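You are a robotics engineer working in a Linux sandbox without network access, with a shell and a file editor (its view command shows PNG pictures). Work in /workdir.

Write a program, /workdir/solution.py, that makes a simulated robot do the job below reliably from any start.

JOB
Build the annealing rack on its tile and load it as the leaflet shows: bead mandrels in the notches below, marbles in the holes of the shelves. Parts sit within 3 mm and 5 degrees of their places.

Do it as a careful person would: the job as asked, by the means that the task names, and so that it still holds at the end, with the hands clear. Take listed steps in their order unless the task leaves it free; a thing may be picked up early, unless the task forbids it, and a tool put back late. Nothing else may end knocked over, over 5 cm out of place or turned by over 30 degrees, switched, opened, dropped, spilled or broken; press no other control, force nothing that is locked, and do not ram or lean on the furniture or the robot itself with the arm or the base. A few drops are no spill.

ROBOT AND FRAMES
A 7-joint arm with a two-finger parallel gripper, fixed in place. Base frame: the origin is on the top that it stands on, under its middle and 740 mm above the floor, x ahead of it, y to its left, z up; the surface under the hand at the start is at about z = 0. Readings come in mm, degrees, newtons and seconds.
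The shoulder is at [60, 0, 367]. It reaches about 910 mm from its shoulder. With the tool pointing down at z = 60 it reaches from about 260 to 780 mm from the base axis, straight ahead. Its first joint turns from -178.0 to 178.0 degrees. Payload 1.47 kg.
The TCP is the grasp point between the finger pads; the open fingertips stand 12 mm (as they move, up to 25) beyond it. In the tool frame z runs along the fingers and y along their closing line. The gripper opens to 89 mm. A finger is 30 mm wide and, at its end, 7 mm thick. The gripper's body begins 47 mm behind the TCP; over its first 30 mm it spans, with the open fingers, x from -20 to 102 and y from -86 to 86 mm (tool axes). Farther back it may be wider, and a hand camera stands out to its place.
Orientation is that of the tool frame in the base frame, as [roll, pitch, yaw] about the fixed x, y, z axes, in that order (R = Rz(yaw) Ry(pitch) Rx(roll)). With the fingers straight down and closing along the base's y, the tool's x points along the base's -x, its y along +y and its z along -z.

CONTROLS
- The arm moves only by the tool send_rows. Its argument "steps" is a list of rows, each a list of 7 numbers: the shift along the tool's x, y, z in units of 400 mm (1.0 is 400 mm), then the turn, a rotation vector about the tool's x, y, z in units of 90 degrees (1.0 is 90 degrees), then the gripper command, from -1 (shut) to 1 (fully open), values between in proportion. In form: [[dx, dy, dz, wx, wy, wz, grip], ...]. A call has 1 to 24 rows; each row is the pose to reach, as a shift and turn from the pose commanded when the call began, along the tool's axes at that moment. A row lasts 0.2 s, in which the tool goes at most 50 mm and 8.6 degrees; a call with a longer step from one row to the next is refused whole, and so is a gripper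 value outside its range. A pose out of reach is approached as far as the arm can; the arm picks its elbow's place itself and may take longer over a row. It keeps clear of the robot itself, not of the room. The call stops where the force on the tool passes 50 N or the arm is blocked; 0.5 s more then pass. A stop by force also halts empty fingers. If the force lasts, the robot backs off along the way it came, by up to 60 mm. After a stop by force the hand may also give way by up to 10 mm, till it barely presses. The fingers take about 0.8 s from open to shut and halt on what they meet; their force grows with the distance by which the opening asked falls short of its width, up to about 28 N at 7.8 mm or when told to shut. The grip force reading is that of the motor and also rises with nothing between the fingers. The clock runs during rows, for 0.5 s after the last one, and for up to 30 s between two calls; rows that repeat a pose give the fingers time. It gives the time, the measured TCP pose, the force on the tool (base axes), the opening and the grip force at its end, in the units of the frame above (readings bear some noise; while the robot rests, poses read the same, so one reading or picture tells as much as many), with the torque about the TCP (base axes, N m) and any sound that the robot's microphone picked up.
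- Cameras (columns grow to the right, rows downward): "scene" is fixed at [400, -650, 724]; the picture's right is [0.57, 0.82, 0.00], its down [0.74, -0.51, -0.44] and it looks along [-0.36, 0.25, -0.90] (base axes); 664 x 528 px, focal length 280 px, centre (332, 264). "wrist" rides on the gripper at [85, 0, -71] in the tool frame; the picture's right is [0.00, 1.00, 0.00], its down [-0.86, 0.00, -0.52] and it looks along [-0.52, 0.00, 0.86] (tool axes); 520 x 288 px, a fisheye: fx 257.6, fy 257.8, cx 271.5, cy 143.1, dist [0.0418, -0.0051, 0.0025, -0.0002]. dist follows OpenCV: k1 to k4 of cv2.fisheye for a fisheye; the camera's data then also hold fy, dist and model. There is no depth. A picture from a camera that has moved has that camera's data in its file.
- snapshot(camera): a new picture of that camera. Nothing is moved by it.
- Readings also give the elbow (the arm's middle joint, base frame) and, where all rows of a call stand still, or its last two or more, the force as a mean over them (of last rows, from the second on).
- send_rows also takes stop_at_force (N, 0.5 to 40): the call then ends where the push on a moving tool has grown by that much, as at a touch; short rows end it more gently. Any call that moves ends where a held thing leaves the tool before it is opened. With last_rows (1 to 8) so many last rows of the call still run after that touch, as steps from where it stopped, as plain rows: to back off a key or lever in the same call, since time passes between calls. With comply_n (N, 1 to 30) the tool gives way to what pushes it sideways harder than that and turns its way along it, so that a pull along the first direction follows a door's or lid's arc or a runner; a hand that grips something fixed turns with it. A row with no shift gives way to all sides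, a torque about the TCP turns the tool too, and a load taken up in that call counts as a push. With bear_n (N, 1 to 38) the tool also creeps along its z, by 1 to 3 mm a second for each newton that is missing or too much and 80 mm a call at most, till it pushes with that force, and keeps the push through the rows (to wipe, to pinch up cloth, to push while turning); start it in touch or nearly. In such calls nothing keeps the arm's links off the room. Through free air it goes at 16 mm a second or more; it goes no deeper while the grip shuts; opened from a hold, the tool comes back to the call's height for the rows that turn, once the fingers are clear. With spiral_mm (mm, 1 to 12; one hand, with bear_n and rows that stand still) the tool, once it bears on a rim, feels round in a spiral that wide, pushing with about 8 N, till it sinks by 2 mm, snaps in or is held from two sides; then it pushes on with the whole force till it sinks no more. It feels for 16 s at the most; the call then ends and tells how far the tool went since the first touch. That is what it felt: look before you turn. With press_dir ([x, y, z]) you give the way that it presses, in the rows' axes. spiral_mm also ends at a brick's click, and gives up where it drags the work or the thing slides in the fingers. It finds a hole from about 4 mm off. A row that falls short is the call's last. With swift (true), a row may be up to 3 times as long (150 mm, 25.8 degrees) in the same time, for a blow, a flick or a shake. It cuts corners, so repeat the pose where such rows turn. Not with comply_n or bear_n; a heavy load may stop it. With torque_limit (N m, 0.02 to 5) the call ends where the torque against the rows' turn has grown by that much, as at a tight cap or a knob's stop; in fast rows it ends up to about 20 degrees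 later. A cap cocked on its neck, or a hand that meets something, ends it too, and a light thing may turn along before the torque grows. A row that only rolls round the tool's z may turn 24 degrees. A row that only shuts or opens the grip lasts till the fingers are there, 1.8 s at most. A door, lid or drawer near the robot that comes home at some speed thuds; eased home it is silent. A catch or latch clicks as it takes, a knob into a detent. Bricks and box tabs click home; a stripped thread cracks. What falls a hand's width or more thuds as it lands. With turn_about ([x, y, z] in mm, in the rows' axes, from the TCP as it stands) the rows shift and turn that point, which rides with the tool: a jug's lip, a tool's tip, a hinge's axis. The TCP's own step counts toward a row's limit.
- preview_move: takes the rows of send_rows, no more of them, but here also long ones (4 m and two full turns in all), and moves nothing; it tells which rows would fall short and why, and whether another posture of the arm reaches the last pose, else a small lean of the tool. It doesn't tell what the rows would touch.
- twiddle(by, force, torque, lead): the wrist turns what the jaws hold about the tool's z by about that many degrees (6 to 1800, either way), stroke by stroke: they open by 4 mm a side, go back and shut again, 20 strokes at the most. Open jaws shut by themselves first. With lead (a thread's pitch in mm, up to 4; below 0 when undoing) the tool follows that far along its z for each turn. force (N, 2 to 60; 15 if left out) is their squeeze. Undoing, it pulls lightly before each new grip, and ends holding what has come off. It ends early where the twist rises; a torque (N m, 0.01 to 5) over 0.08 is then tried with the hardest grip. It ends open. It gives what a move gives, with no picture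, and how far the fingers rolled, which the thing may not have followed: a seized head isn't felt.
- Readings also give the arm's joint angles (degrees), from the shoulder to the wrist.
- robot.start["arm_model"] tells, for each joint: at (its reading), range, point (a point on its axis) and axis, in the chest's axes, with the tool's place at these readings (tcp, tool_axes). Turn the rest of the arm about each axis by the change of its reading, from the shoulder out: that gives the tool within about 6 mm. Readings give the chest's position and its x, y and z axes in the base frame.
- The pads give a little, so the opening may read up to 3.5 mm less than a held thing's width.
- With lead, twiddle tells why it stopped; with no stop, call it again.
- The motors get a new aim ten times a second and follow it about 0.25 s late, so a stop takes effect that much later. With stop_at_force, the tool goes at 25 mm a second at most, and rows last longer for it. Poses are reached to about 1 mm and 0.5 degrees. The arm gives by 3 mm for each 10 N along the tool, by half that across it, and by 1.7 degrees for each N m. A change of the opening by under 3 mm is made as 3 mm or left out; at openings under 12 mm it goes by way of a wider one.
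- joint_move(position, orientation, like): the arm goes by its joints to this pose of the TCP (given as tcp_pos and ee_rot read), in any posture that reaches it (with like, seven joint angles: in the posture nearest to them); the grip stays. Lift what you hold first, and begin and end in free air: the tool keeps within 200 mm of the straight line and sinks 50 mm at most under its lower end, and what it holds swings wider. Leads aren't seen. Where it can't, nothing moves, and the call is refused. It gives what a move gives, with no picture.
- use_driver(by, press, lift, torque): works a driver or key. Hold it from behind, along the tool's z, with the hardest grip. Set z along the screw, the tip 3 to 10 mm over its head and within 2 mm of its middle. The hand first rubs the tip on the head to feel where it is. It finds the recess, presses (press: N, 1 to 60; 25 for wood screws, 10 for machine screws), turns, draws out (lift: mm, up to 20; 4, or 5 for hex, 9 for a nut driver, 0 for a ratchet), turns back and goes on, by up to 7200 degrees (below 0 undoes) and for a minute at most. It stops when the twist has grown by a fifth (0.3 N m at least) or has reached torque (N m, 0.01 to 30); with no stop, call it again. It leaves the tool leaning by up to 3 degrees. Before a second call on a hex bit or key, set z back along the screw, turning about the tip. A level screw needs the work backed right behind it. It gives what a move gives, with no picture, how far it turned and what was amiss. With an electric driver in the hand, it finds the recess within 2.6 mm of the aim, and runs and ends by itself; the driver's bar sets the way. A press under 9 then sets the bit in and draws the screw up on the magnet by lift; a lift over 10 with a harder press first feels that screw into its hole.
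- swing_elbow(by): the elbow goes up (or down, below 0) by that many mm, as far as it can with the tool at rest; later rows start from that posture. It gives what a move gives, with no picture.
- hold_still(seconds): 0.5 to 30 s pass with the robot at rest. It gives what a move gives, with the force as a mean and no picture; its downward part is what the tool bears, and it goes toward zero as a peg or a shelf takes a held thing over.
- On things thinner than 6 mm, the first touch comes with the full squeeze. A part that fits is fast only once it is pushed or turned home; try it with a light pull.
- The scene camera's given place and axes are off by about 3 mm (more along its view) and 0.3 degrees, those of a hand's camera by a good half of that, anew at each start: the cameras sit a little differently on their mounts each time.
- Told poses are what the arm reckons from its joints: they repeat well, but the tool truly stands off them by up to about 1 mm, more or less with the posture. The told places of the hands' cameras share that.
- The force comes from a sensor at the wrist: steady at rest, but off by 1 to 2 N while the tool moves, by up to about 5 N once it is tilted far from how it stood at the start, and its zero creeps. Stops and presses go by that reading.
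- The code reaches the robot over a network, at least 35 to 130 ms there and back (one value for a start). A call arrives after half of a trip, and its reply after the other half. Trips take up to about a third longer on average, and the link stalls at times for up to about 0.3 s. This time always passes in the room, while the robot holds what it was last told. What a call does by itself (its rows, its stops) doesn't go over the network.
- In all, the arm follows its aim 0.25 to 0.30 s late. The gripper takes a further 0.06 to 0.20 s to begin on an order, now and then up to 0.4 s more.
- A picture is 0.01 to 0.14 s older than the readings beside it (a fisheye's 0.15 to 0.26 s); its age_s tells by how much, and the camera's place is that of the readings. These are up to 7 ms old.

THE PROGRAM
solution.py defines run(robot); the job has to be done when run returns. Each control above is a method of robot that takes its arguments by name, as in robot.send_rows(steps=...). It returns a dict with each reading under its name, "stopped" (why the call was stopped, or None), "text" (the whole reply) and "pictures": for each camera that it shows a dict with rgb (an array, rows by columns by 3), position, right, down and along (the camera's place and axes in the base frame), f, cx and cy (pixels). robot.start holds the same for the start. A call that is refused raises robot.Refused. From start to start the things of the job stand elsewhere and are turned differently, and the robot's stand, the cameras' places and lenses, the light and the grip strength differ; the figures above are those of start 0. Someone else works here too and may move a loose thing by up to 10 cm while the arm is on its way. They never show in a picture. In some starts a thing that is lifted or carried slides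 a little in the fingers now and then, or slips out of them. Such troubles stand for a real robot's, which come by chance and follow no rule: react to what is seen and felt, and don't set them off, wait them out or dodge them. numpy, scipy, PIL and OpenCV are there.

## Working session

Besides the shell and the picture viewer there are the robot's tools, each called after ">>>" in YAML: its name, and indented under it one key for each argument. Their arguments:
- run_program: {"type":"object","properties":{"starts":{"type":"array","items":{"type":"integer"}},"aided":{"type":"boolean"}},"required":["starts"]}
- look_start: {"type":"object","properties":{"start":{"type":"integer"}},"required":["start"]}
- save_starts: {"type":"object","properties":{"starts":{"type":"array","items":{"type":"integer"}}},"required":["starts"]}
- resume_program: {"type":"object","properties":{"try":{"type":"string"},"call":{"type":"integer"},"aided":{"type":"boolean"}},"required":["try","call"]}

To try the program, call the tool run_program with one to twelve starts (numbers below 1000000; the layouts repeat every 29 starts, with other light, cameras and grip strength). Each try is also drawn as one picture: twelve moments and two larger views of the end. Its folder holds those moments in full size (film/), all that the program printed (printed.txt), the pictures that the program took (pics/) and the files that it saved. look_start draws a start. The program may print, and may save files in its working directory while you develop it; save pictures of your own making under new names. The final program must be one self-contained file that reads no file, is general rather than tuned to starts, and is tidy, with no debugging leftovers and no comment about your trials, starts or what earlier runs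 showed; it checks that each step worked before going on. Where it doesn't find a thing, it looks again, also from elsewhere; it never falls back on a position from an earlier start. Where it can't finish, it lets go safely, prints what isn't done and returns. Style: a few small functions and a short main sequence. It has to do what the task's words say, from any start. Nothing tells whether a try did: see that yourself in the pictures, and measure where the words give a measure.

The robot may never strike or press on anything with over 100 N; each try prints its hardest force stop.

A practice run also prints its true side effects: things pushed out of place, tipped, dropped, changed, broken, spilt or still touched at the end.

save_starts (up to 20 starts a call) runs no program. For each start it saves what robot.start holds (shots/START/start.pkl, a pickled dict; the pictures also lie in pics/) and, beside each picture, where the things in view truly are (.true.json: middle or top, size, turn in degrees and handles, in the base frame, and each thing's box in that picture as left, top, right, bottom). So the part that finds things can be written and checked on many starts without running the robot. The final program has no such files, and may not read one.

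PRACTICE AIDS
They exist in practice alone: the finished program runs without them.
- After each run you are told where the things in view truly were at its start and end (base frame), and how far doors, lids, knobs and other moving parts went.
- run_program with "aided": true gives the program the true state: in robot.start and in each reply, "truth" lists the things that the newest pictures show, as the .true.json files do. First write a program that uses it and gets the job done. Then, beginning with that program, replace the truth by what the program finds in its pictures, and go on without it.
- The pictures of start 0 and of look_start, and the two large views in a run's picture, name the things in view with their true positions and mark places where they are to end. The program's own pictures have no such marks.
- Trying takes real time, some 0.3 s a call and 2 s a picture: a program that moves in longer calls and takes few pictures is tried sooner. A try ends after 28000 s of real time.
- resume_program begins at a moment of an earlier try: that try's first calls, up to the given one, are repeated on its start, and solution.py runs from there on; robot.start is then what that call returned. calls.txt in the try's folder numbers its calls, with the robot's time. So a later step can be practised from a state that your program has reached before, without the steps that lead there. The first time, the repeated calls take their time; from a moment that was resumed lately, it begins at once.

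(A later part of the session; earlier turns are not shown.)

```bash
cd /workdir && cat mk.sh && wc -l src/* && ls
```

```text
#!/bin/bash
# mk.sh [final | exp_file]
cd /workdir; cat src/[a-g]_*.py > solution.py
[ "$1" = final ] || cat src/z_dev.py $1 >> solution.py; python -m py_compile solution.py; wc -l solution.py
  184 src/a_geom.py
  218 src/b_kit.py
  309 src/c_vision.py
  219 src/d_arm.py
  238 src/e_bench.py
  216 src/f_plan.py
  198 src/g_job.py
  106 src/z_dev.py
 1688 total
__pycache__
a.txt
b.txt
base.py
cams4.pkl
ck.py
col.py
dev.py
ds.py
e1.py
ed.py
exp
g.py
g2.py
lf.py
lg.sh
meas.py
mk.sh
mkb.py
p0.txt
p1.txt
p_old.txt
pics
pl.py
prof.py
q0.txt
q1.txt
rect.py
resume.txt
run.sh
runs
shots
sm.py
solution.py
src
src_020
start0
sv.py
t1.py
t2.py
t3.py
t4.py
t_a.py
t_cal.py
t_col.py
t_dbg.py
t_det.py
t_kit.py
t_lf.py
t_lf2.py
t_m.py
t_mv.py
t_plan.py
t_show.py
t_st.py
t_sv.py
t_w.py
t_why.py
t_z.py
tab.py
v
```

```bash
cd /workdir && cat src/a_*.py src/b_*.py
```

```text
"""Builds the annealing rack on its tile and loads it.

Lengths are in mm and angles in degrees. Poses are 4x4 matrices in the kit's
frame: its origin is on the table under the tile's middle, x runs along the
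tile, y toward the leaflet and z up.
"""
import contextlib
import functools
import itertools
from dataclasses import dataclass, field

import cv2
import numpy as np
from scipy import ndimage
from scipy.spatial.transform import Rotation

X, Y, Z = np.eye(3)
inv = np.linalg.inv


# ---------------------------------------------------------------- geometry

def pose(place=(0, 0, 0), turn=(0, 0, 0)):
    """The pose with this origin and this rotation vector."""
    matrix = np.eye(4)
    matrix[:3, :3] = cv2.Rodrigues(np.radians(np.array(turn, float)))[0]
    matrix[:3, 3] = place
    return matrix


def turn(axis, angle):
    return pose(turn=axis * angle)


def turn_of(matrix):
    return Rotation.from_matrix(matrix[:3, :3]).as_rotvec(degrees=True)


def hand_pose(place, heading, lean=0):
    """Fingers down, the camera toward `heading` and raised by `lean`."""
    return pose(place) @ turn(Z, heading) @ turn(Y, -lean) @ turn(X, 180)


def apply(matrix, points):
    return np.asarray(points) @ matrix[:3, :3].T + matrix[:3, 3]


def unit(vectors):
    return vectors / (np.linalg.norm(vectors, axis=-1, keepdims=True) + 1e-9)


def angle_between(a, b):
    return np.degrees(np.arccos(np.clip(unit(a) @ unit(b), -1, 1)))


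def raised(frame, height):
    return pose(Z * height) @ frame


def swung(frame, axis, onto):
    """The frame, turned about its origin by the least turn that takes `axis` onto `onto`."""
    result = frame.copy()
    result[:3, :3] = turn(unit(np.cross(axis, onto)), angle_between(axis, onto))[:3, :3] @ frame[:3, :3]
    return result


def spread(poses, points):
    """The points as carried by each of many poses: (poses, points, 3)."""
    return points @ poses[:, :3, :3].transpose(0, 2, 1) + poses[:, None, :3, 3]


def grid(*ranges):
    return np.stack(np.meshgrid(*ranges, indexing="ij"), -1).reshape(-1, len(ranges))


class Body:
    """A union of solids, each (frame, half sizes, radius about z, radius all round)."""

    def __init__(self, solids=()):
        self.solids = list(solids)

    def __add__(self, other):
        return Body(self.solids + other.solids)

    def at(self, frame):
        return Body((frame @ solid[0], *solid[1:]) for solid in self.solids)

    def distance(self, points, far=40.0):
        """Signed distance of the points from the body, capped at `far`."""
        flat = np.asarray(points, float).reshape(-1, 3)
        nearest = np.full(len(flat), far)
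        low, high = flat.min(0, initial=np.inf) - far, flat.max(0, initial=-np.inf) + far
        for frame, half, corner, ball in self.solids:
            extent = np.abs(frame[:3, :3]) @ half
            if (frame[:3, 3] + extent < low).any() or (frame[:3, 3] - extent > high).any():
                continue
            x, y, z = (np.abs((flat - frame[:3, 3]) @ frame[:3, :3]) - half + ball).T
            side = outside(x + corner, y + corner) - corner
            nearest = np.minimum(nearest, outside(side, z) - ball)
        return nearest.reshape(np.shape(points)[:-1])

    def skin(self, step):
        """Points on the surface of each solid, about `step` apart."""
        points = [np.zeros((0, 3))]
        for frame, half, corner, ball in self.solids:
            shell = grid(*(np.linspace(-h, h, int(np.ceil(2 * h / step)) + 1) for h in half))
            shell = shell[(np.abs(shell) > half - 1e-6).any(1)]
            if corner:
                shell[:, :2] *= corner / np.maximum(np.linalg.norm(shell[:, :2], axis=1, keepdims=True), corner)
            points.append(apply(frame, unit(shell) * ball if ball else shell))
        return np.vstack(points)


def outside(a, b):
    """Signed distance from the quarter plane where a and b are both negative."""
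    return np.sqrt(np.maximum(a, 0) ** 2 + np.maximum(b, 0) ** 2) + np.minimum(np.maximum(a, b), 0)


def box(xs, ys, zs):
    ends = np.array([xs, ys, zs], float)
    return Body([(pose(ends.mean(1)), np.ptp(ends, axis=1) / 2, 0, 0)])


def rod(radius, zs, x=0, y=0):
    return Body([(pose((x, y, np.mean(zs))), np.array([radius, radius, np.ptp(zs) / 2]), radius, 0)])


def ball(radius):
    return Body([(pose(), np.full(3, float(radius)), 0, radius)])


def union(bodies):
    return sum(bodies, Body())


# An outline is an array of samples, each five vectors: a point, the tangent,
# the normals of the two faces that meet there, and three radii. A sample with
# radii lies on the axis of a round surface and stands for its contour.

def rims(corners, zs, step=8, sharp=True):
    """The edges of a prism. Clockwise corners make it a hole."""
    starts = np.c_[corners, np.zeros(len(corners))]
    sides = np.roll(starts, -1, 0) - starts
    normals = np.cross(unit(sides), Z)
    samples = []
    for start, side, normal, before in zip(starts, sides, normals, np.roll(normals, 1, 0)):
        count = max(1, round(np.linalg.norm(side) / step))
        for share, (z, face) in itertools.product((np.arange(count) + 0.5) / count, zip(zs[::-1], (Z, -Z))):
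            samples.append([start + share * side + z * Z, unit(side), normal, face, 0 * X])
        if sharp and len(zs) == 2:
            samples += [[start + z * Z, Z, normal, before, 0 * X] for z in np.linspace(*zs, 5)[1:-1]]
    return np.array(samples)


def oblong(half_x, half_y, x=0, y=0):
    return np.array([(-1, -1), (1, -1), (1, 1), (-1, 1)]) * (half_x, half_y) + (x, y)


def circle(radius, x=0, y=0, count=16):
    angles = np.arange(count) * 2 * np.pi / count
    return np.c_[np.cos(angles), np.sin(angles)] * radius / np.cos(np.pi / count) + (x, y)


def hole_rims(radius, places, zs):
    return np.vstack([rims(circle(radius, *place)[::-1], zs, sharp=False) for place in places])


def flanks(radius, zs):
    """The two contour lines of a rod along z."""
    return np.array([[z * Z, side * Z, 0 * X, 0 * X, np.full(3, radius)] for z in zs for side in (1, -1)])


def globe(*radii):
    return np.array([[0 * X, unit(way), 0 * X, 0 * X, radii] for way in grid(*[(-1., 0., 1.)] * 3) if way.any()])


def contour(outline, eyes):
    """The outline's points as seen from each eye, and which of them face it."""
    points, tangents, normals, others, radii = outline.transpose(1, 0, 2)
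    rays = unit(points - eyes[:, None])
    across = np.cross(tangents, rays)
    facing = np.minimum((rays * normals).sum(-1), (rays * others).sum(-1)) < -0.05
    rounded = (radii[:, 0] > 0) & (np.linalg.norm(across, axis=-1) > 0.2)
    return points + radii * unit(radii * across), facing | rounded


# ---------------------------------------------------------------- the kit

SIDES = (-1, 1)
MAT_TOP, TILE_TOP = 14, 30
TILE_HOLES = [(x, y) for y in (40, -40) for x in (-91, 91)]
NOTCHES = (-54, -18, 18, 54)

TABLE = box((-600, 600), (-283, 517), (-50, 0))
WALL = box((-2000, 2000), (500, 600), (0, 2000))
MAT = box((-310, 310), (-220, 100), (0, MAT_TOP))
TILE = box((-104, 104), (-66, 66), (MAT_TOP, TILE_TOP))
HOLDERS = union(
    body for s in SIDES for body in (
        box((s * 152, s * 180), (-9, 79), (MAT_TOP, 28)),
        box((s * 152, s * 180), (-179, -91), (MAT_TOP, 25)),
        box((s * 203.5, s * 228.5), (-96.5, 56.5), (MAT_TOP, 25)),
        box((s * 258, s * 298), (-120, 40), (MAT_TOP, 26)),
        box((s * 24, s * 32), (-197, -113), (MAT_TOP, 39)),
        box((s * 108, s * 116), (-197, -113), (MAT_TOP, 39)),
        box((s * 104, s * 117), (-12, 12), (MAT_TOP, 24)),
        box((s * 70, s * 94), (-79, 79), (MAT_TOP, 24))))
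RACK = box((-104, 104), (-66, 66), (TILE_TOP, 130))
FIXTURES = TABLE + MAT + TILE + HOLDERS
ROBOT_STAND = (box((-138, 138), (-136, 218), (58, 100)) + rod(110, (0, 58))
               + rod(68, (100, 430), 60) + rod(45, (100, 1200), -110, 170))

TILE_OUTLINE = np.vstack(
    [rims(oblong(104, 66), [TILE_TOP], 6), hole_rims(6.5, TILE_HOLES, [TILE_TOP])]
    + [rims(oblong(70.7, 6.6, 0, s * 40)[::-1], [TILE_TOP], 5) for s in SIDES])
KIT_OUTLINE = np.vstack(
    [TILE_OUTLINE, rims(oblong(310, 160, 0, -60), [MAT_TOP], 16)]
    + [rims(oblong(14, 44, s * 166, 35), [28]) for s in SIDES]
    + [hole_rims(6.6, [(s * 166, 5), (s * 166, 65)], [28]) for s in SIDES])


@dataclass(eq=False)
class Kind:
    """A kind of thing: its shape and colour, and how it can lie and be held."""
    name: str
    body: Body
    outline: np.ndarray
    core: np.ndarray          # points that show the thing's own colour
    colour: tuple             # ranges of brightness, red, blue and red + blue
    postures: list            # turns in which it is searched for
    symmetries: list = field(default_factory=lambda: [pose()])
    grips: list = field(default_factory=list)
    homes: list = field(default_factory=list)     # its places in the holders
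    goals: list = field(default_factory=list)     # its places in the rack
    sink: float = 0                               # how deep it goes into such a place
    stands: list = field(default_factory=list)    # turns for setting it down (x away from the robot), handiest first
    leeway: tuple = (4, 4, 4)                     # how far off such a place it may seem while the place holds it


@dataclass(eq=False)
class Grip:
    hand: np.ndarray          # the hand's pose in the part's frame
    width: float
    cost: float


def tip_reach(gap):
    """How far the fingertips stand beyond the TCP at this opening."""
    return np.interp(gap, (22, 35, 50, 70, 89), (25.3, 24.7, 22.9, 18.8, 12.4))


def grip(frame, width, lean, depth, cost=0.0):
    """Fingers closing along the frame's y, their tips `depth` past its origin."""
    hand = frame @ hand_pose((0, 0, 0), 0, lean) @ pose((0, 0, depth - tip_reach(width)))
    return Grip(hand, width, cost)


def corner_depth(lean, below):
    """The depth at which a leaning finger's lowest corner is `below` the grip point."""
    return (below - 15 * abs(np.sin(np.radians(lean)))) / np.cos(np.radians(lean))


def spins(axis, step, end=360):
    return [turn(axis, angle) for angle in np.arange(0, end, step)]


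def products(*groups):
    return [np.linalg.multi_dot([pose(), *turns]) for turns in itertools.product(*groups)]


def rest_profile():
    corners = [(-70, -18), (70, -18), (70, 18)]
    for x in NOTCHES[::-1]:
        corners += [(x + 7.5, 18), (x + 2.8, 10), (x + 2.8, 7), (x - 2.8, 7), (x - 2.8, 10), (x - 7.5, 18)]
    return np.array(corners + [(-70, 18)])


UPRIGHT = turn(X, 90)         # a rest's y, which points to its notches, turned up
LYING = turn(Y, 90)           # a rod's z turned level
ROUND = products(spins(Z, 15), spins(X, 180))
LEANS = (0, 15, -15, 30, -30, 45, -45)
FAN = [turn(Z, angle) for angle in LEANS]

REST = Kind(
    "rest",
    box((-70, 70), (-18, 7), (-6, 6)) + union(
        box(xs, (7, 18), (-6, 6)) for xs in ((-70, -61), (-47, -25), (-11, 11), (25, 47), (61, 70))),
    rims(rest_profile(), (-6, 6), 5),
    grid((-64, -36, 0, 36, 64), (0, 13), [0]),
    ((-4, 1), (0.35, 1.2), (-0.6, -0.12), (0.04, 0.8)),
    products(spins(Z, 6), [turn(X, roll) for roll in (0, 45, 90, -45)]) + products(spins(Z, 15), [LYING]),
    spins(Y, 180),
    [grip(pose((x, 9, 0)) @ inv(UPRIGHT), 12, lean, corner_depth(lean, below), abs(x) / 25 + (10 - below) / 3)
     for x in (0, 36, -36) for lean in LEANS for below in (10, 6)]
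    + [grip(pose((x, 0, 0)) @ turn(Z, side), 36, lean, corner_depth(lean, 4.5), 1 + abs(x) / 15)
       for x in (0, 30, -30) for side in (0, 180) for lean in LEANS]
    + [grip(pose((x, 0, 0)) @ turn(Z, side), 36, 0, depth, 6 - depth + abs(x) / 15)
       for x in (0, 25, -25, 48, -48) for side in (0, 180) for depth in (2, 0, -2.3)],
    [pose((s * 216, -20, 35)) @ turn(Z, 90) @ UPRIGHT for s in SIDES],
    [pose((0, y, 37)) @ UPRIGHT for y in (40, -40)], 11,
    [products(spins(Z, 30, 180), [UPRIGHT]), products(FAN, [turn(Z, -90) @ LYING]), products(FAN, spins(Z, 180))])

MANDREL = Kind(
    "mandrel",
    ball(10) + rod(2, (-62, 62)),
    np.vstack([globe(10, 10, 12.6), flanks(2.3, (-22, -19, -16, 16, 19, 22)),
               flanks(2, [s * z for s in SIDES for z in range(28, 62, 5)]),
               rims(circle(2, count=4), (-62, 62), sharp=False), rims(circle(2.3, count=4), (-24, 24), sharp=False)]),
    grid((-4, 4), (-4, 4), (-5, 0, 5)),
    ((-1.2, 1), (-0.8, -0.1), (0.24, 1.5), (0.1, 1)),
    products(spins(Z, 6, 180), [LYING]) + products(spins(Z, 9), [turn(Y, 75), turn(Y, 55)]),
    ROUND,
    [grip(inv(LYING), 20, lean, depth, cost) for lean in LEANS for depth, cost in ((8.5, 0), (5, 8), (2.5, 12))],
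    [pose((s * 70, y, 33)) @ LYING for s in SIDES for y in (-130, -180)],
    [pose((x, 0, 46)) @ turn(Z, 90) @ LYING for x in NOTCHES], 12,
    [products(spins(Z, 45, 180), [LYING])],
    (4, 4, 2))

POST = Kind(
    "post",
    rod(11, (-26, 26)) + rod(6, (-36, 36)),
    np.vstack([flanks(11, np.linspace(-23, 23, 10)), flanks(6, (-33, -30, 30, 33)),
               rims(circle(11), (-26, 26), sharp=False), rims(circle(6, count=10), (-36, 36), sharp=False)]),
    np.vstack([grid((-4, 4), (-4, 4), (-20, 0, 20)), [(0, 0, -31), (0, 0, 31)]]),
    ((-0.68, 1), (-0.13, 0.12), (-0.07, 0.2), (0.008, 0.1)),
    [pose()] + products(spins(Z, 12, 180), [LYING]) + products(spins(Z, 20), [turn(Y, 68), turn(Y, 42)]),
    ROUND,
    [grip(pose((0, 0, 12)), 22, lean, 11) for lean in (0, 15, -15, 30, -30)]
    + [grip(pose((0, 0, z)), 22, s * lean, corner_depth(90 - lean, 9), 1 + abs(z - 6) / 10)
       for z in (6, -2, 14, 22, 30) for s in SIDES for lean in (45, 55, 35, 65, 75, 90) if z < 0.4 * lean - 1]
    + [grip(pose((0, 0, z)), 22, s * lean, corner_depth(90 - lean, below), 4 + abs(z) / 10)
       for z in (0, 10, 18, 30) for s in SIDES for lean, below in ((90, 3.5), (75, 4), (75, 6), (55, 4.5), (45, 5))
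       if z < 0.4 * lean - 5]
    + [grip(UPRIGHT @ pose((x, 0, 0), Z * skew), 72, 0, depth, 7 - depth / 2 + abs(x) / 4 + abs(skew) / 3)
       for x in (0, 4, -4, 9, -9) for depth in (8, 4) for skew in (0, 8, -8, 16, -16)],
    [pose((s * 166, y, 54)) for s in SIDES for y in (5, 65)],
    [pose((x, y, 56)) for x, y in TILE_HOLES], 10,
    [[pose()], products(FAN[:3], [LYING])])

SHELF = Kind(
    "shelf",
    box((-103, 103), (-25, 25), (-6, 6)),
    np.vstack([rims(oblong(103, 25), (-6, 6)), hole_rims(6.6, [(-91, 0), (91, 0)], (-6, 6)),
               hole_rims(7.3, [(-36, 0), (36, 0)], (-6, 6))]),
    grid(np.linspace(-95, 95, 5), (-17, 17), [4]),
    ((-0.6, 1), (-0.09, 0.1), (-0.1, 0.08), (-0.05, 0.05)),
    spins(Z, 4, 180) + products(spins(Z, 8), [turn(Y, 10), turn(Y, 22), turn(X, 20), turn(X, 45)]),
    products(spins(Z, 180), spins(X, 180)),
    [grip(pose((x, 0, 0), X * s * roll), 50, lean, corner_depth(lean, below), abs(x) / 10 + roll / 2 + cost)
     for x in (0, 25, -25) for lean in LEANS[:5] for s in SIDES
     for roll, below, cost in ((0, 13, 0), (0, 4, 3), (0, 1, 7), (8, 11, 0), (13.5, 8, 0), (17, 6.5, 2)) if roll or s > 0],
    [pose((s * 278, -40, 32)) @ turn(Z, 90) for s in SIDES],
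    [pose((0, y, 88)) for y in (40, -40)], 10,
    [spins(Z, 90, 180)])

MARBLE = Kind(
    "marble",
    ball(14),
    globe(14, 14, 14),
    grid((-6, 6), (-6, 6), (-6, 6)),
    ((-1.2, 1), (-1.5, -0.15), (-0.35, 0.1), (-2, -0.14)),
    [pose()],
    products(spins(Z, 15), [turn(Y, lean) for lean in LEANS]),
    [grip(pose(), 28, 0, depth, 8 - depth) for depth in (8, 5)],
    [pose((s * 166, y, 37)) for s in SIDES for y in (-105, -165)],
    [pose((s * 36, y, 105.3)) for y in (40, -40) for s in SIDES], 2)

LEAFLET = Kind(
    "leaflet",
    box((-211, 211), (-8, 298), (-150, 0)),
    rims(oblong(210, 148.5, 0, 148.5), [0], 10),
    np.vstack([grid(np.linspace(-204, 204, 15), [4], [0]), grid((-206, 206), (20, 50, 80), [0])]),
    ((-0.4, 1), (-0.04, 0.06), (-0.02, 0.1), (0.02, 0.11)),
    [turn(Z, yaw) @ turn(X, 60) for yaw in range(-30, 31, 2)])

PARTS = (REST, MANDREL, POST, SHELF, MARBLE)


def hand_body(gap):
    """The fingers and the rest of the hand at this opening, in the tool's frame."""
    inner, tip = gap / 2, tip_reach(gap)
    fingers = union(
        body for s in SIDES for body in (
            box((-15, 15), (s * inner, s * (inner + 7)), (tip - 7, tip)),
            box((-15, 15), (s * inner, s * (inner + 10)), (tip - 16, tip - 7)),
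            box((-15, 15), (s * inner, s * (inner + 13)), (tip - 42, tip - 16))))
    links = union(
        body for s in SIDES for body in (
            box((-17, 17), (s * inner, s * (inner + 22)), (tip - 56, tip - 40)),
            box((-17, 17), (s * inner, s * (inner + 37)), (tip - 70, tip - 54)),
            box((-10, 10), (s * inner, s * (55 + 0.36 * gap)), (tip - 95, tip - 66))))
    housing = (box((-22, 22), (-54, 54), (-150, -47)) + union(rod(38, (-150, -80), 0, s * 12) for s in SIDES)
               + box((-62, -38), (-18, 18), (-128, -85)) + rod(44, (-260, -150))
               + box((38, 95), (-7, 7), (-140, -95))
               + box((-15, 15), (-15, 15), (-30, 1)).at(pose((85, 0, -71)) @ turn(Y, -31)))
    return fingers, links + housing


@functools.cache
def hand_skin(gap):
    fingers, rest = hand_body(gap)
    return fingers.skin(5), rest.skin(12)
```

```bash
cd /workdir && cat src/c_*.py src/d_*.py
```

```text
# ---------------------------------------------------------------- vision

GLARE = (0, 0.03)             # the colour taken for overexposed pixels: that of any pale thing


def camera_pose(picture):
    matrix = pose(picture["position"])
    axes = np.transpose([picture[key] for key in ("right", "down", "along")])
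    matrix[:3, :3] = Rotation.from_matrix(axes).as_matrix()
    return matrix


def tones_of(rgb):
    """Log brightness, and log ratios of red and of blue to green."""
    red, green, blue = cv2.split(np.log(cv2.GaussianBlur(rgb.astype(np.float32), (0, 0), 1.0) + 2))
    return np.dstack([green - np.percentile(green, 85), red - green, blue - green])


class View:
    """A picture with its camera's pose and whatever of the hand it shows."""

    def __init__(self, picture, camera, hand=Body(), white=(0, 0, 0)):
        self.picture, self.camera = picture, camera
        self.focal, self.centre = (picture["f"], picture.get("fy", picture["f"])), (picture["cx"], picture["cy"])
        self.smooth = cv2.GaussianBlur(picture["rgb"].astype(np.float32), (0, 0), 0.7)
        self.tones = tones_of(picture["rgb"]) - np.float32(white)
        self.tones[(self.smooth > (248, 200, 160)).all(-1), 1:] = GLARE
        self.clear = np.zeros(self.smooth.shape[:2], np.uint8)
        self.clear[3:-3, 8:-8] = 1
        self.maps = {}
        self.mask(hand)

    @property
    def eye(self):
        return self.camera[:3, 3]

    def bend(self, angle):
        """How far from the picture's centre a ray at this angle lands, in focal lengths."""
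        if self.picture.get("model") == "fisheye":
            return angle * np.polyval([*self.picture["dist"][::-1], 1], angle * angle)
        return np.tan(angle)

    def project(self, points, camera=None):
        camera = self.camera if camera is None else camera
        local = (points - camera[:3, 3]) @ camera[:3, :3]
        radius = np.hypot(local[..., 0], local[..., 1]) + 1e-9
        bent = self.bend(np.minimum(np.arctan2(radius, local[..., 2]), 1.5))
        return local[..., :2] * (bent / radius)[..., None] * self.focal + self.centre

    def mask(self, body):
        """Leaves out the pixels that look at the body."""
        rows, columns = self.clear.shape
        flat = (grid(np.arange(rows), np.arange(columns))[:, ::-1] - self.centre) / self.focal
        angles = np.linspace(0, 1.5, 100)
        angle = np.interp(np.linalg.norm(flat, axis=1), self.bend(angles), angles)
        rays = self.camera[:3, :3] @ np.vstack([unit(flat).T * np.sin(angle), np.cos(angle)])
        for frame, half, _, _ in body.solids:
            eye, ways = apply(inv(frame), self.eye)[:, None], frame[:3, :3].T @ rays + 1e-9
            ends = (-half[:, None] - eye) / ways, (half[:, None] - eye) / ways
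            enter, leave = np.minimum(*ends).max(0), np.maximum(*ends).min(0)
            self.clear[((leave > enter) & (enter > 0)).reshape(rows, columns)] = 0

    def index(self, pixels):
        """Row and column of each pixel; all outside fall on the border."""
        rows, columns = self.clear.shape
        whole = np.rint(pixels).astype(int)
        return whole[..., 1].clip(0, rows - 1), whole[..., 0].clip(0, columns - 1)

    def colour_map(self, kind):
        """How well each pixel has the kind's colour, from 0 to 1."""
        if kind not in self.maps:
            light, red, blue = cv2.split(self.tones)
            margins = [np.minimum(tone - low, high - tone) / soft for tone, (low, high), soft in
                       zip((light, red, blue, red + blue), kind.colour, (0.2, 0.03, 0.03, 0.02))]
            self.maps[kind] = np.clip(np.min(margins, 0) + 0.5, 0, 1)
        return self.maps[kind]

    def edge_map(self):
        """For eight directions, how surely an edge runs that way near each pixel."""
        if "edges" not in self.maps:
            dy, dx = np.gradient(cv2.GaussianBlur(self.smooth, (0, 0), 0.6), axis=(0, 1))
            total = (dx * dx + dy * dy).sum(-1)
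            layers = []
            for angle in np.arange(8) * np.pi / 8:
                across = ((dy * np.cos(angle) - dx * np.sin(angle)) ** 2).sum(-1)
                sure = (across / (total + 1e-3)) ** 3 * across / (across + 25)
                layers.append(cv2.GaussianBlur(cv2.dilate(sure, np.ones((2, 2))), (0, 0), 1.0))
            self.maps["edges"] = np.dstack(layers)
        return self.maps["edges"]

    def sees(self, points, own, others):
        """Which points are in the picture and hidden neither by their own body nor by others."""
        steps = np.array([1.5, 3, 5, 8, 12, 16, 21, 27, 34, 42, 50, 60, 70, 82, 95])
        rays = points[:, None] + unit(self.eye - points)[:, None] * steps[:, None]
        return ((self.clear[self.index(self.project(points))] > 0)
                & (own.distance(rays, 2) > -0.3).all(1)
                & (others.distance(rays, 2) > np.minimum(steps / 8 - 0.5, 1.2)).all(1))

    def match(self, outline, frame, own, others, reach):
        """Finds the edge near each visible outline point, up to `reach` pixels off.

        Gives the points (in their own frame), the normals in the picture, the
        pixels found and a weight that is near 0 where there is no edge."""
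        points, facing = (a[0] for a in contour(outline, apply(inv(frame), self.eye)[None]))
        facing[facing] = self.sees(apply(frame, points[facing]), own.at(frame), others)
        points, tangents = points[facing], outline[facing, 1]
        pixels = self.project(apply(frame, points))
        normals = unit(self.project(apply(frame, points + 0.2 * tangents)) - pixels)[:, ::-1] * (1, -1)
        if not len(points):
            return points, normals, pixels, np.zeros(0)
        offsets = np.arange(-reach - 1, reach + 1.01, 0.5)
        lines = pixels[:, None] + normals[:, None] * offsets[:, None]
        along = normals[:, None, ::-1] * (1, -1)
        strips = [cv2.remap(self.smooth, np.float32(lines + s * along), None, cv2.INTER_CUBIC) for s in (-1, 0, 1)]
        profile = np.mean(strips, 0)
        slope = np.linalg.norm(profile[:, 2:] - profile[:, :-2], axis=-1)
        left, middle, right = slope[:, :-2], slope[:, 1:-1], slope[:, 2:]
        offsets = offsets[2:-2] + 0.25 * (left - right) / np.minimum(left - 2 * middle + right, -1e-6)
        sure = np.where((middle >= left) & (middle > right), middle ** 2 / (middle ** 2 + 30), 0)
        best = np.argmax(sure * middle ** 0.25 / (1 + (offsets / reach) ** 2), axis=1)
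        chosen = np.arange(len(points)), best
        found = pixels + normals * np.clip(offsets[chosen], -reach, reach)[:, None]
        return points, normals, found, sure[chosen]


def adjust(misses, weights, values, slack, scale):
    """Robust least squares on `misses(values)`, each value held near 0 by its slack."""
    for _ in range(4):
        miss = misses(values)
        slopes = np.transpose([(misses(values + 0.01 * step) - miss) / 0.01 for step in np.eye(len(values))])
        weighted = slopes.T * weights / (1 + (miss / scale) ** 2) ** 2 / max(scale, 1.0) ** 2
        values = values - np.linalg.solve(weighted @ slopes + np.diag(slack ** -2.0),
                                          weighted @ miss + values / slack ** 2)
    return values


def fit(outline, own, guess, views, others, slack, about=None, reaches=(6, 4, 2.5, 1.5)):
    """Moves an outline onto the edges in the views; gives its pose and the share that matched.

    `slack` tells how far it may shift along, and turn about, the axes of the
    frame `about` (its own if left out). With six more figures the cameras may
    move alike on their mount, and stay so."""
    slack, about = np.array(slack, float), guess if about is None else about
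    values, cameras = 0 * slack, [view.camera for view in views]

    def placed(values):
        mount = pose(values[6:9], values[9:]) if len(values) > 6 else pose()
        return about @ pose(values[:3], values[3:6]) @ inv(about) @ guess, [camera @ mount for camera in cameras]

    def misses(values):
        frame, moved = placed(values)
        return np.concatenate([((view.project(apply(frame, points), camera) - found) * normals).sum(1)
                               for view, camera, (points, normals, found, _) in zip(views, moved, matches)])

    frame = guess
    for reach in reaches:
        matches = [view.match(outline, frame, own, others, reach) for view in views]
        weights = np.concatenate([match[3] for match in matches])
        values = adjust(misses, weights, values, slack, reach / 2)
        frame, moved = placed(values)
        for view, camera in zip(views, moved):
            view.camera = camera
    return frame, (weights * np.exp(-misses(values) ** 2 / 1.5)).sum() / (len(weights) + 4)


def colour_share(kind, poses, views):
    """For each pose, how much of the thing's core has its colour in the views."""
    points = spread(poses, kind.core)
    hits, seen = 0, 0.5
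    for view in views:
        index = view.index(view.project(points))
        hits = hits + (view.colour_map(kind)[index] * view.clear[index]).sum(1)
        seen = seen + view.clear[index].sum(1)
    return hits / seen


def edge_share(kind, poses, views, samples):
    """For each pose, how much of the thing's outline lies on edges in the views."""
    outline = np.random.default_rng(0).permutation(kind.outline)[:samples]
    turns = poses[:, :3, :3].transpose(0, 2, 1)
    tangents = outline[:, 1] @ turns
    hits, seen = 0, samples / 10
    for view in views:
        points, facing = contour(outline, (turns @ (view.eye - poses[:, :3, 3])[..., None])[..., 0])
        points = points @ turns + poses[:, None, :3, 3]
        pixels = view.project(points)
        way = view.project(points + tangents) - pixels
        direction = np.rint(np.arctan2(way[..., 1], way[..., 0]) * 8 / np.pi).astype(int) % 8
        index = view.index(pixels)
        facing = facing * view.clear[index]
        hits = hits + (view.edge_map()[(*index, direction)] * facing).sum(1)
        seen = seen + facing.sum(1)
    return hits / seen


def likeness(kind, poses, views, samples=100):
    return edge_share(kind, poses, views, samples) * colour_share(kind, poses, views)


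def climb(kind, start, views, free=np.ones(6)):
    """Improves a rough pose by trying ever smaller changes."""
    random = np.random.default_rng(0)
    swing = 400 / max(np.abs(kind.outline[:, 0]).max(), 30)
    for size in (1, 1, 0.6, 0.6, 0.35, 0.2):
        steps = random.normal(size=(100, 6)) * (random.random((100, 6)) < 0.6) * size * free
        steps[0] = 0
        poses = np.tile(start, (len(steps), 1, 1))
        poses[:, :3, :3] = Rotation.from_rotvec(steps[:, 3:] * swing, degrees=True).as_matrix() @ start[:3, :3]
        poses[:, :3, 3] += steps[:, :3] * (3, 3, 5)
        scores = likeness(kind, poses, views)
        start = poses[scores.argmax()]
    return start, scores.max()


def distinct(poses, scores, count, apart):
    """The best poses that are at least `apart` from each other."""
    chosen = []
    while len(chosen) < count and scores.max(initial=0) > 0:
        chosen.append(poses[scores.argmax()])
        scores = np.where(np.linalg.norm(poses[:, :3, 3] - chosen[-1][:3, 3], axis=1) < apart, 0, scores)
    return chosen


def best_of(kind, poses, views, count, apart):
    """Sifts many poses by colour first and then, ever more closely, by edges."""
    def in_batches(measure, *options):
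        return np.concatenate([np.zeros(0)] + [measure(kind, poses[i:i + 1000], views, *options)
                                               for i in range(0, len(poses), 1000)])

    colours = in_batches(colour_share)
    poses = poses[colours > max(0.3, 0.55 * colours.max(initial=0))]
    poses = poses[np.argsort(-in_batches(edge_share, 24))[:3000]]
    return distinct(poses, in_batches(likeness), count, apart)


def candidates(kind, views, ground, walls):
    """Rough poses in which a thing of this kind may lie on the ground, clear of the walls."""
    step, low = 4, np.array([-640, -440])
    heights = np.zeros((320, 220))
    tops = ground.skin(3)
    cells = np.rint((tops[:, :2] - low) / step).astype(int).clip(0, np.array(heights.shape) - 1)
    np.maximum.at(heights, tuple(cells.T), tops[:, 2])

    def height(places):
        cells = np.rint((places[..., :2] - low) / step).astype(int)
        return heights[cells[..., 0], cells[..., 1]]

    places = grid(np.arange(-500, 501, 5), np.arange(-285, 301, 5), [0.0])
    places = places[walls.distance(places + 20 * Z) > 8]
    columns = places[:, None] + (height(places)[:, None] + np.arange(2, 45, 8))[..., None] * Z
    hits, seen = 0, 0.3
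    for view in views:
        index = view.index(view.project(columns))
        busy = cv2.dilate(view.edge_map().max(-1), np.ones((17, 17))) > 0.35
        hits = hits + (cv2.blur(view.colour_map(kind), (5, 5)) * busy * view.clear)[index]
        seen = seen + view.clear[index]
    places = places[(hits / seen).max(1) > 0.45]
    skin, poses = kind.body.skin(8), []
    for posture in kind.postures:
        points = apply(posture, skin)
        points = points[np.argsort(points[:, 2])[:len(points) // 2:1 + len(points) // 60]]
        batch = np.tile(posture, (len(places), 1, 1))
        batch[:, :3, 3] = places + (height(places[:, None] + points) - points[:, 2]).max(1)[:, None] * Z
        poses.append(batch)
    return best_of(kind, np.concatenate(poses), views, 20, 14)


def kit_in(views):
    """The kit's rough pose in the base frame, by its pattern of colours, and how well that matched."""
    step = 5
    span = np.arange(-1100, 1101, step)
    floor = grid(span, span, [22.0])
    layers = [(MAT, (-0.8, -0.06, 0.16)), (HOLDERS, (-0.3, 0.2, -0.28)), (TILE, (0, 0, 0))]
    layers += [(kind.body.at(home), tone) for kind, tone in
               ((SHELF, (0, 0, 0)), (MARBLE, (0, -0.35, 0)), (MANDREL, (0, -0.2, 0.5))) for home in kind.homes]
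    near = np.arange(-400, 401, step)
    pattern = np.tile(np.float32([0, -0.06, 0.11]), (len(near), len(near), 1))
    for body, tone in layers:
        covered = body.distance(grid(near, near, (12, 22, 32))).reshape(len(near), len(near), 3).min(-1) < 1
        pattern[covered] = tone

    def contrast(tones):
        tones = np.float32(tones * (1, 2, 2))
        return np.clip(cv2.GaussianBlur(tones, (0, 0), 1.5) - cv2.GaussianBlur(tones, (0, 0), 10), -0.4, 0.4)

    scene = 0
    for view in views:
        index = view.index(view.project(floor).reshape(len(span), len(span), 2))
        scene = scene + contrast(np.maximum(view.tones[index], (-1.2, -1, -1))) * view.clear[index][..., None]
    scene = np.float32(scene + np.random.default_rng(0).normal(0, 0.02, scene.shape))
    best, middle = (-1, None), len(near) // 2
    for yaw in np.arange(0, 360, 2.5):
        turned = cv2.warpAffine(contrast(pattern), cv2.getRotationMatrix2D((middle, middle), yaw, 1), pattern.shape[:2])
        _, score, _, (column, row) = cv2.minMaxLoc(cv2.matchTemplate(scene, turned, cv2.TM_CCORR_NORMED))
        if score > best[0]:
            best = score, pose((span[row + middle], span[column + middle], 0), Z * yaw)
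    return best[1]


def leaflet_in(views):
    """The pose of the leaflet, which stands behind the mat."""
    places = grid(np.arange(-200, 201, 6), np.arange(104, 260, 4), [6.0])
    poses = np.tile(LEAFLET.postures, (len(places), 1, 1))
    poses[:, :3, 3] = np.repeat(places, len(LEAFLET.postures), 0)
    fits = [fit(LEAFLET.outline, Body(), guess, views, FIXTURES, (8, 3, 4, 0.3, 2, 1))
            for guess in best_of(LEAFLET, poses, views, 6, 8)]
    return max(fits, key=lambda found: found[1], default=(None, 0))


# ---------------------------------------------------------------- the arm

OPEN = 89
FOREARM = 58                  # how far its axis keeps from things
JOINT_EASE = np.array([1, 1, 0.16, 1, 1, 1, 1])
TUCKED = (-15, 0, 85)         # joints 2 to 4 when the hand is high over the table
WRISTS = ((0, 50), (0, -30), (70, 40), (-70, 40))


class Trouble(Exception):
    """A step that did not work."""


class NoWay(Trouble):
    """A pose that the arm cannot get to."""


def reading_pose(reading):
    matrix = pose(reading["tcp_pos"])
    matrix[:3, :3] = Rotation.from_euler("xyz", reading["ee_rot"], degrees=True).as_matrix()
    return matrix


class Kinematics:
    """The arm's joints, from the model that the robot gives (base frame)."""

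    def __init__(self, start):
        model = start["arm_model"]
        chest = np.eye(4)
        chest[:3, :3] = np.transpose(start["chest axes"])
        chest[:3, 3] = start["chest position"]
        self.at = np.array(model["at"])
        self.low, self.high = np.array(model["range"], float).T
        self.low[3], self.high[3] = 19, 180       # the elbow neither stretched nor folded
        self.points = apply(chest, model["point"])
        self.axes = unit(np.array(model["axis"]) @ chest[:3, :3].T)
        self.tool = reading_pose(start)

    def forward(self, joints):
        """The tool's pose, and a point on and the direction of each axis."""
        chain, points, axes = np.eye(4), [], []
        for point, axis, angle in zip(self.points, self.axes, joints - self.at):
            points.append(apply(chain, point))
            axes.append(chain[:3, :3] @ axis)
            link = turn(axis, angle)
            link[:3, 3] = point - link[:3, :3] @ point
            chain = chain @ link
        return chain @ self.tool, np.array(points), np.array(axes)

    def solve(self, target, joints, spare):
        """The joints nearest to the given ones that reach the target, `spare` off their stops, or None."""
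        low, high = self.low + spare, self.high - spare
        joints = np.clip(joints, low, high)
        for _ in range(30):
            tool, points, axes = self.forward(joints)
            miss = np.r_[target[:3, 3] - tool[:3, 3], 4 * turn_of(target @ inv(tool))]
            if np.linalg.norm(miss) < 0.5:
                return joints
            rates = np.vstack([np.cross(axes, tool[:3, 3] - points).T * np.pi / 180, axes.T * 4])
            ease = JOINT_EASE
            for _ in range(2):
                step = ease * (rates.T @ np.linalg.solve(rates * ease @ rates.T + 0.02 * np.eye(6), miss))
                ease = ease * np.where(step > 0, joints < high, joints > low)
            joints = np.clip(joints + step * min(1, 20 / np.abs(step).max()), low, high)
        return None

    def postures(self, target, spare):
        """Elbow-up postures that reach the target, the plainest first."""
        wrist = apply(target, (0, 0, -247)) - self.points[0]
        heading = np.degrees(np.arctan2(wrist[1], wrist[0]))
        side = target[:3, 0] + target[:3, 2] * target[2, 0]
        roll = heading - np.degrees(np.arctan2(side[1], side[0]))
        for twist, bend in WRISTS if np.linalg.norm(wrist) < 735 else ():
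            joints = self.solve(target, [heading, 15, 0, 115, twist, bend, (roll - twist + 180) % 360 - 180], spare)
            if joints is not None and abs(joints[2]) < 45 and abs(joints[4] - twist) < 70:
                yield joints


class Arm:
    """The robot, moved and read in the kit's frame."""

    def __init__(self, robot):
        self.robot, self.reading = robot, robot.start
        self.kinematics = Kinematics(robot.start)
        self.aim, self.opening = reading_pose(robot.start), OPEN
        self.kit, self.mount, self.white = pose(), pose(), np.zeros(3)

    @property
    def hand(self):
        return inv(self.kit) @ reading_pose(self.reading)

    @property
    def gap(self):
        return self.reading["finger_gap"]

    @property
    def force(self):
        return self.reading["force"] @ self.kit[:3, :3]

    def row(self, shift=0 * X, twist=0 * X):
        return [*map(float, shift / 400), *map(float, twist / 90), 2 * float(self.opening) / OPEN - 1]

    def jaws(self, opening):
        self.opening = min(opening, OPEN)
        self.reading = self.robot.send_rows(steps=[self.row()])

    def move(self, target, step=35, **options):
        """Goes straight to the target; tells whether nothing stopped it."""
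        change = inv(self.aim) @ self.kit @ target
        shift, twist = change[:3, 3], turn_of(change)
        count = int(np.clip(np.ceil(max(np.linalg.norm(shift) / step, np.linalg.norm(twist) / 6)), 1, 24))
        rows = [self.row(shift * k / count, twist * k / count) for k in range(1, count + 1)]
        self.reading = self.robot.send_rows(steps=rows, **options)
        share = 1.0
        if self.reading["stopped"]:
            share = np.clip(apply(inv(self.aim), self.reading["tcp_pos"]) @ shift / (shift @ shift + 1e-6), 0, 1)
        self.aim = self.aim @ pose(shift * share, twist * share)
        if "the measured one" in self.reading["text"]:
            self.aim = reading_pose(self.reading)
        return not self.reading["stopped"]

    def follow(self, joints, hands, world, spare):
        """The joints after straight moves through these poses, or None if the arm would swing or touch."""
        for first, last in zip(hands, hands[1:]):
            change = inv(first) @ last
            for share in np.linspace(0, 1, 1 + int(np.ceil(np.linalg.norm(change[:3, 3]) / 45)))[1:]:
                before, hand = joints, first @ pose(change[:3, 3] * share, turn_of(change) * share)
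                joints = self.kinematics.solve(self.kit @ hand, joints, spare)
                if joints is None or np.abs(joints - before).max() > 25 or not self.has_room(joints, world):
                    return None
        return joints

    def posture(self, hands, world, spare=8):
        """The joints at the last of these poses, if one posture leads through all, else None."""
        for joints in self.kinematics.postures(self.kit @ hands[0], spare):
            if self.has_room(joints, world) and (joints := self.follow(joints, hands, world, spare)) is not None:
                return joints
        return None

    def has_room(self, joints, world):
        """Whether the forearm keeps off the world and the wall."""
        points = apply(inv(self.kit), self.kinematics.forward(joints)[1])
        return (world + WALL).distance(np.linspace(points[3], points[5], 8), 99).min() > FOREARM

    def hands_between(self, first, last):
        postures = np.linspace(first, last, 6 + int(np.abs(last - first).max() / 4))
        return postures, inv(self.kit) @ np.array([self.kinematics.forward(joints)[0] for joints in postures])

    def clear_way(self, first, last, load, world):
        """Whether hand, load and forearm keep well off the world from one posture to another."""
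        postures, hands = self.hands_between(first, last)
        points = spread(hands, sum(hand_body(self.gap), load).skin(16))
        return (points[..., 2].min() > 95 and (world + WALL).distance(points).min() > 22
                and all(self.has_room(joints, world) for joints in postures))

    def route(self, target, onward, load, world, tucked):
        """A pose over the hand, one over the target, and postures that lead clear from one to the other."""
        for lift in (0, 20, 40, 65, 90, 120, 160, 220):
            level = min(self.hand[2, 3], target[2, 3]) + lift
            start, end = (raised(hand, max(0, level - hand[2, 3])) for hand in (self.hand, target))
            way = [self.follow(np.array(self.reading["joint angles"]), [self.hand, start], world, spare=4),
                   self.posture([*onward, target, end], world, spare=5)]
            if way[0] is None or way[1] is None:
                continue
            if tucked:
                way[1:1] = [np.r_[joints[0], TUCKED, joints[4:]] for joints in way]
            if all(self.clear_way(*leg, load, world) for leg in zip(way, way[1:])):
                return start, end, way
        raise NoWay("there is no clear way")

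    def swing(self, first, last):
        """Goes by the joints from one posture to another, in pieces if that is a wide arc or is refused."""
        _, hands = self.hands_between(first, last)
        places = hands[:, :3, 3]
        strays = np.linalg.norm(places - np.linspace(places[0], places[-1], len(places)), axis=1)
        if strays.max() < 150 and places[:, 2].min() > places[[0, -1], 2].min() - 35:
            try:
                return self.joint_move(self.kit @ hands[-1], last)
            except self.robot.Refused as refusal:
                if np.abs(last - first).max() < 40:
                    raise NoWay(str(refusal)) from refusal
        self.swing(first, (first + last) / 2)
        self.swing((first + last) / 2, last)

    def joint_move(self, aim, joints):
        angles = Rotation.from_matrix(aim[:3, :3]).as_euler("xyz", degrees=True)
        self.reading = self.robot.joint_move(
            position=aim[:3, 3].tolist(), orientation=angles.tolist(), like=joints.tolist())
        self.aim = reading_pose(self.reading) if self.reading["stopped"] else aim
        if self.reading["stopped"]:
            raise Trouble("stopped on the way")

    def travel(self, target, world, load=Body(), onward=(), tucked=False):
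        """Goes up, across and down to the target, in a posture that leads on to the `onward` poses."""
        try:
            start, end, way = self.route(target, onward, load, world, tucked)
            if start[2, 3] > self.hand[2, 3] + 1 and not self.move(start):
                raise Trouble("stopped on the way up")
            for leg in zip(way, way[1:]):
                self.swing(*leg)
            if end[2, 3] > target[2, 3] + 1 and not self.move(target, 15, stop_at_force=8):
                raise Trouble("stopped on the way down")
        except NoWay:
            if tucked:
                raise
            self.travel(target, world, load, onward, tucked=True)

    def shoot(self, camera="wrist"):
        """A picture at rest, with the hand's pose in the base frame and its opening."""
        self.reading = self.robot.hold_still(seconds=0.5)
        picture = self.robot.snapshot(camera=camera)["pictures"][camera]
        return picture, reading_pose(self.reading), self.gap

    def view(self, shot, shade=0):
        picture, hand, gap = shot
        camera = inv(self.kit) @ camera_pose(picture) @ self.mount
        return View(picture, camera, sum(hand_body(gap), Body()).at(inv(self.kit) @ hand), self.white + shade)
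```

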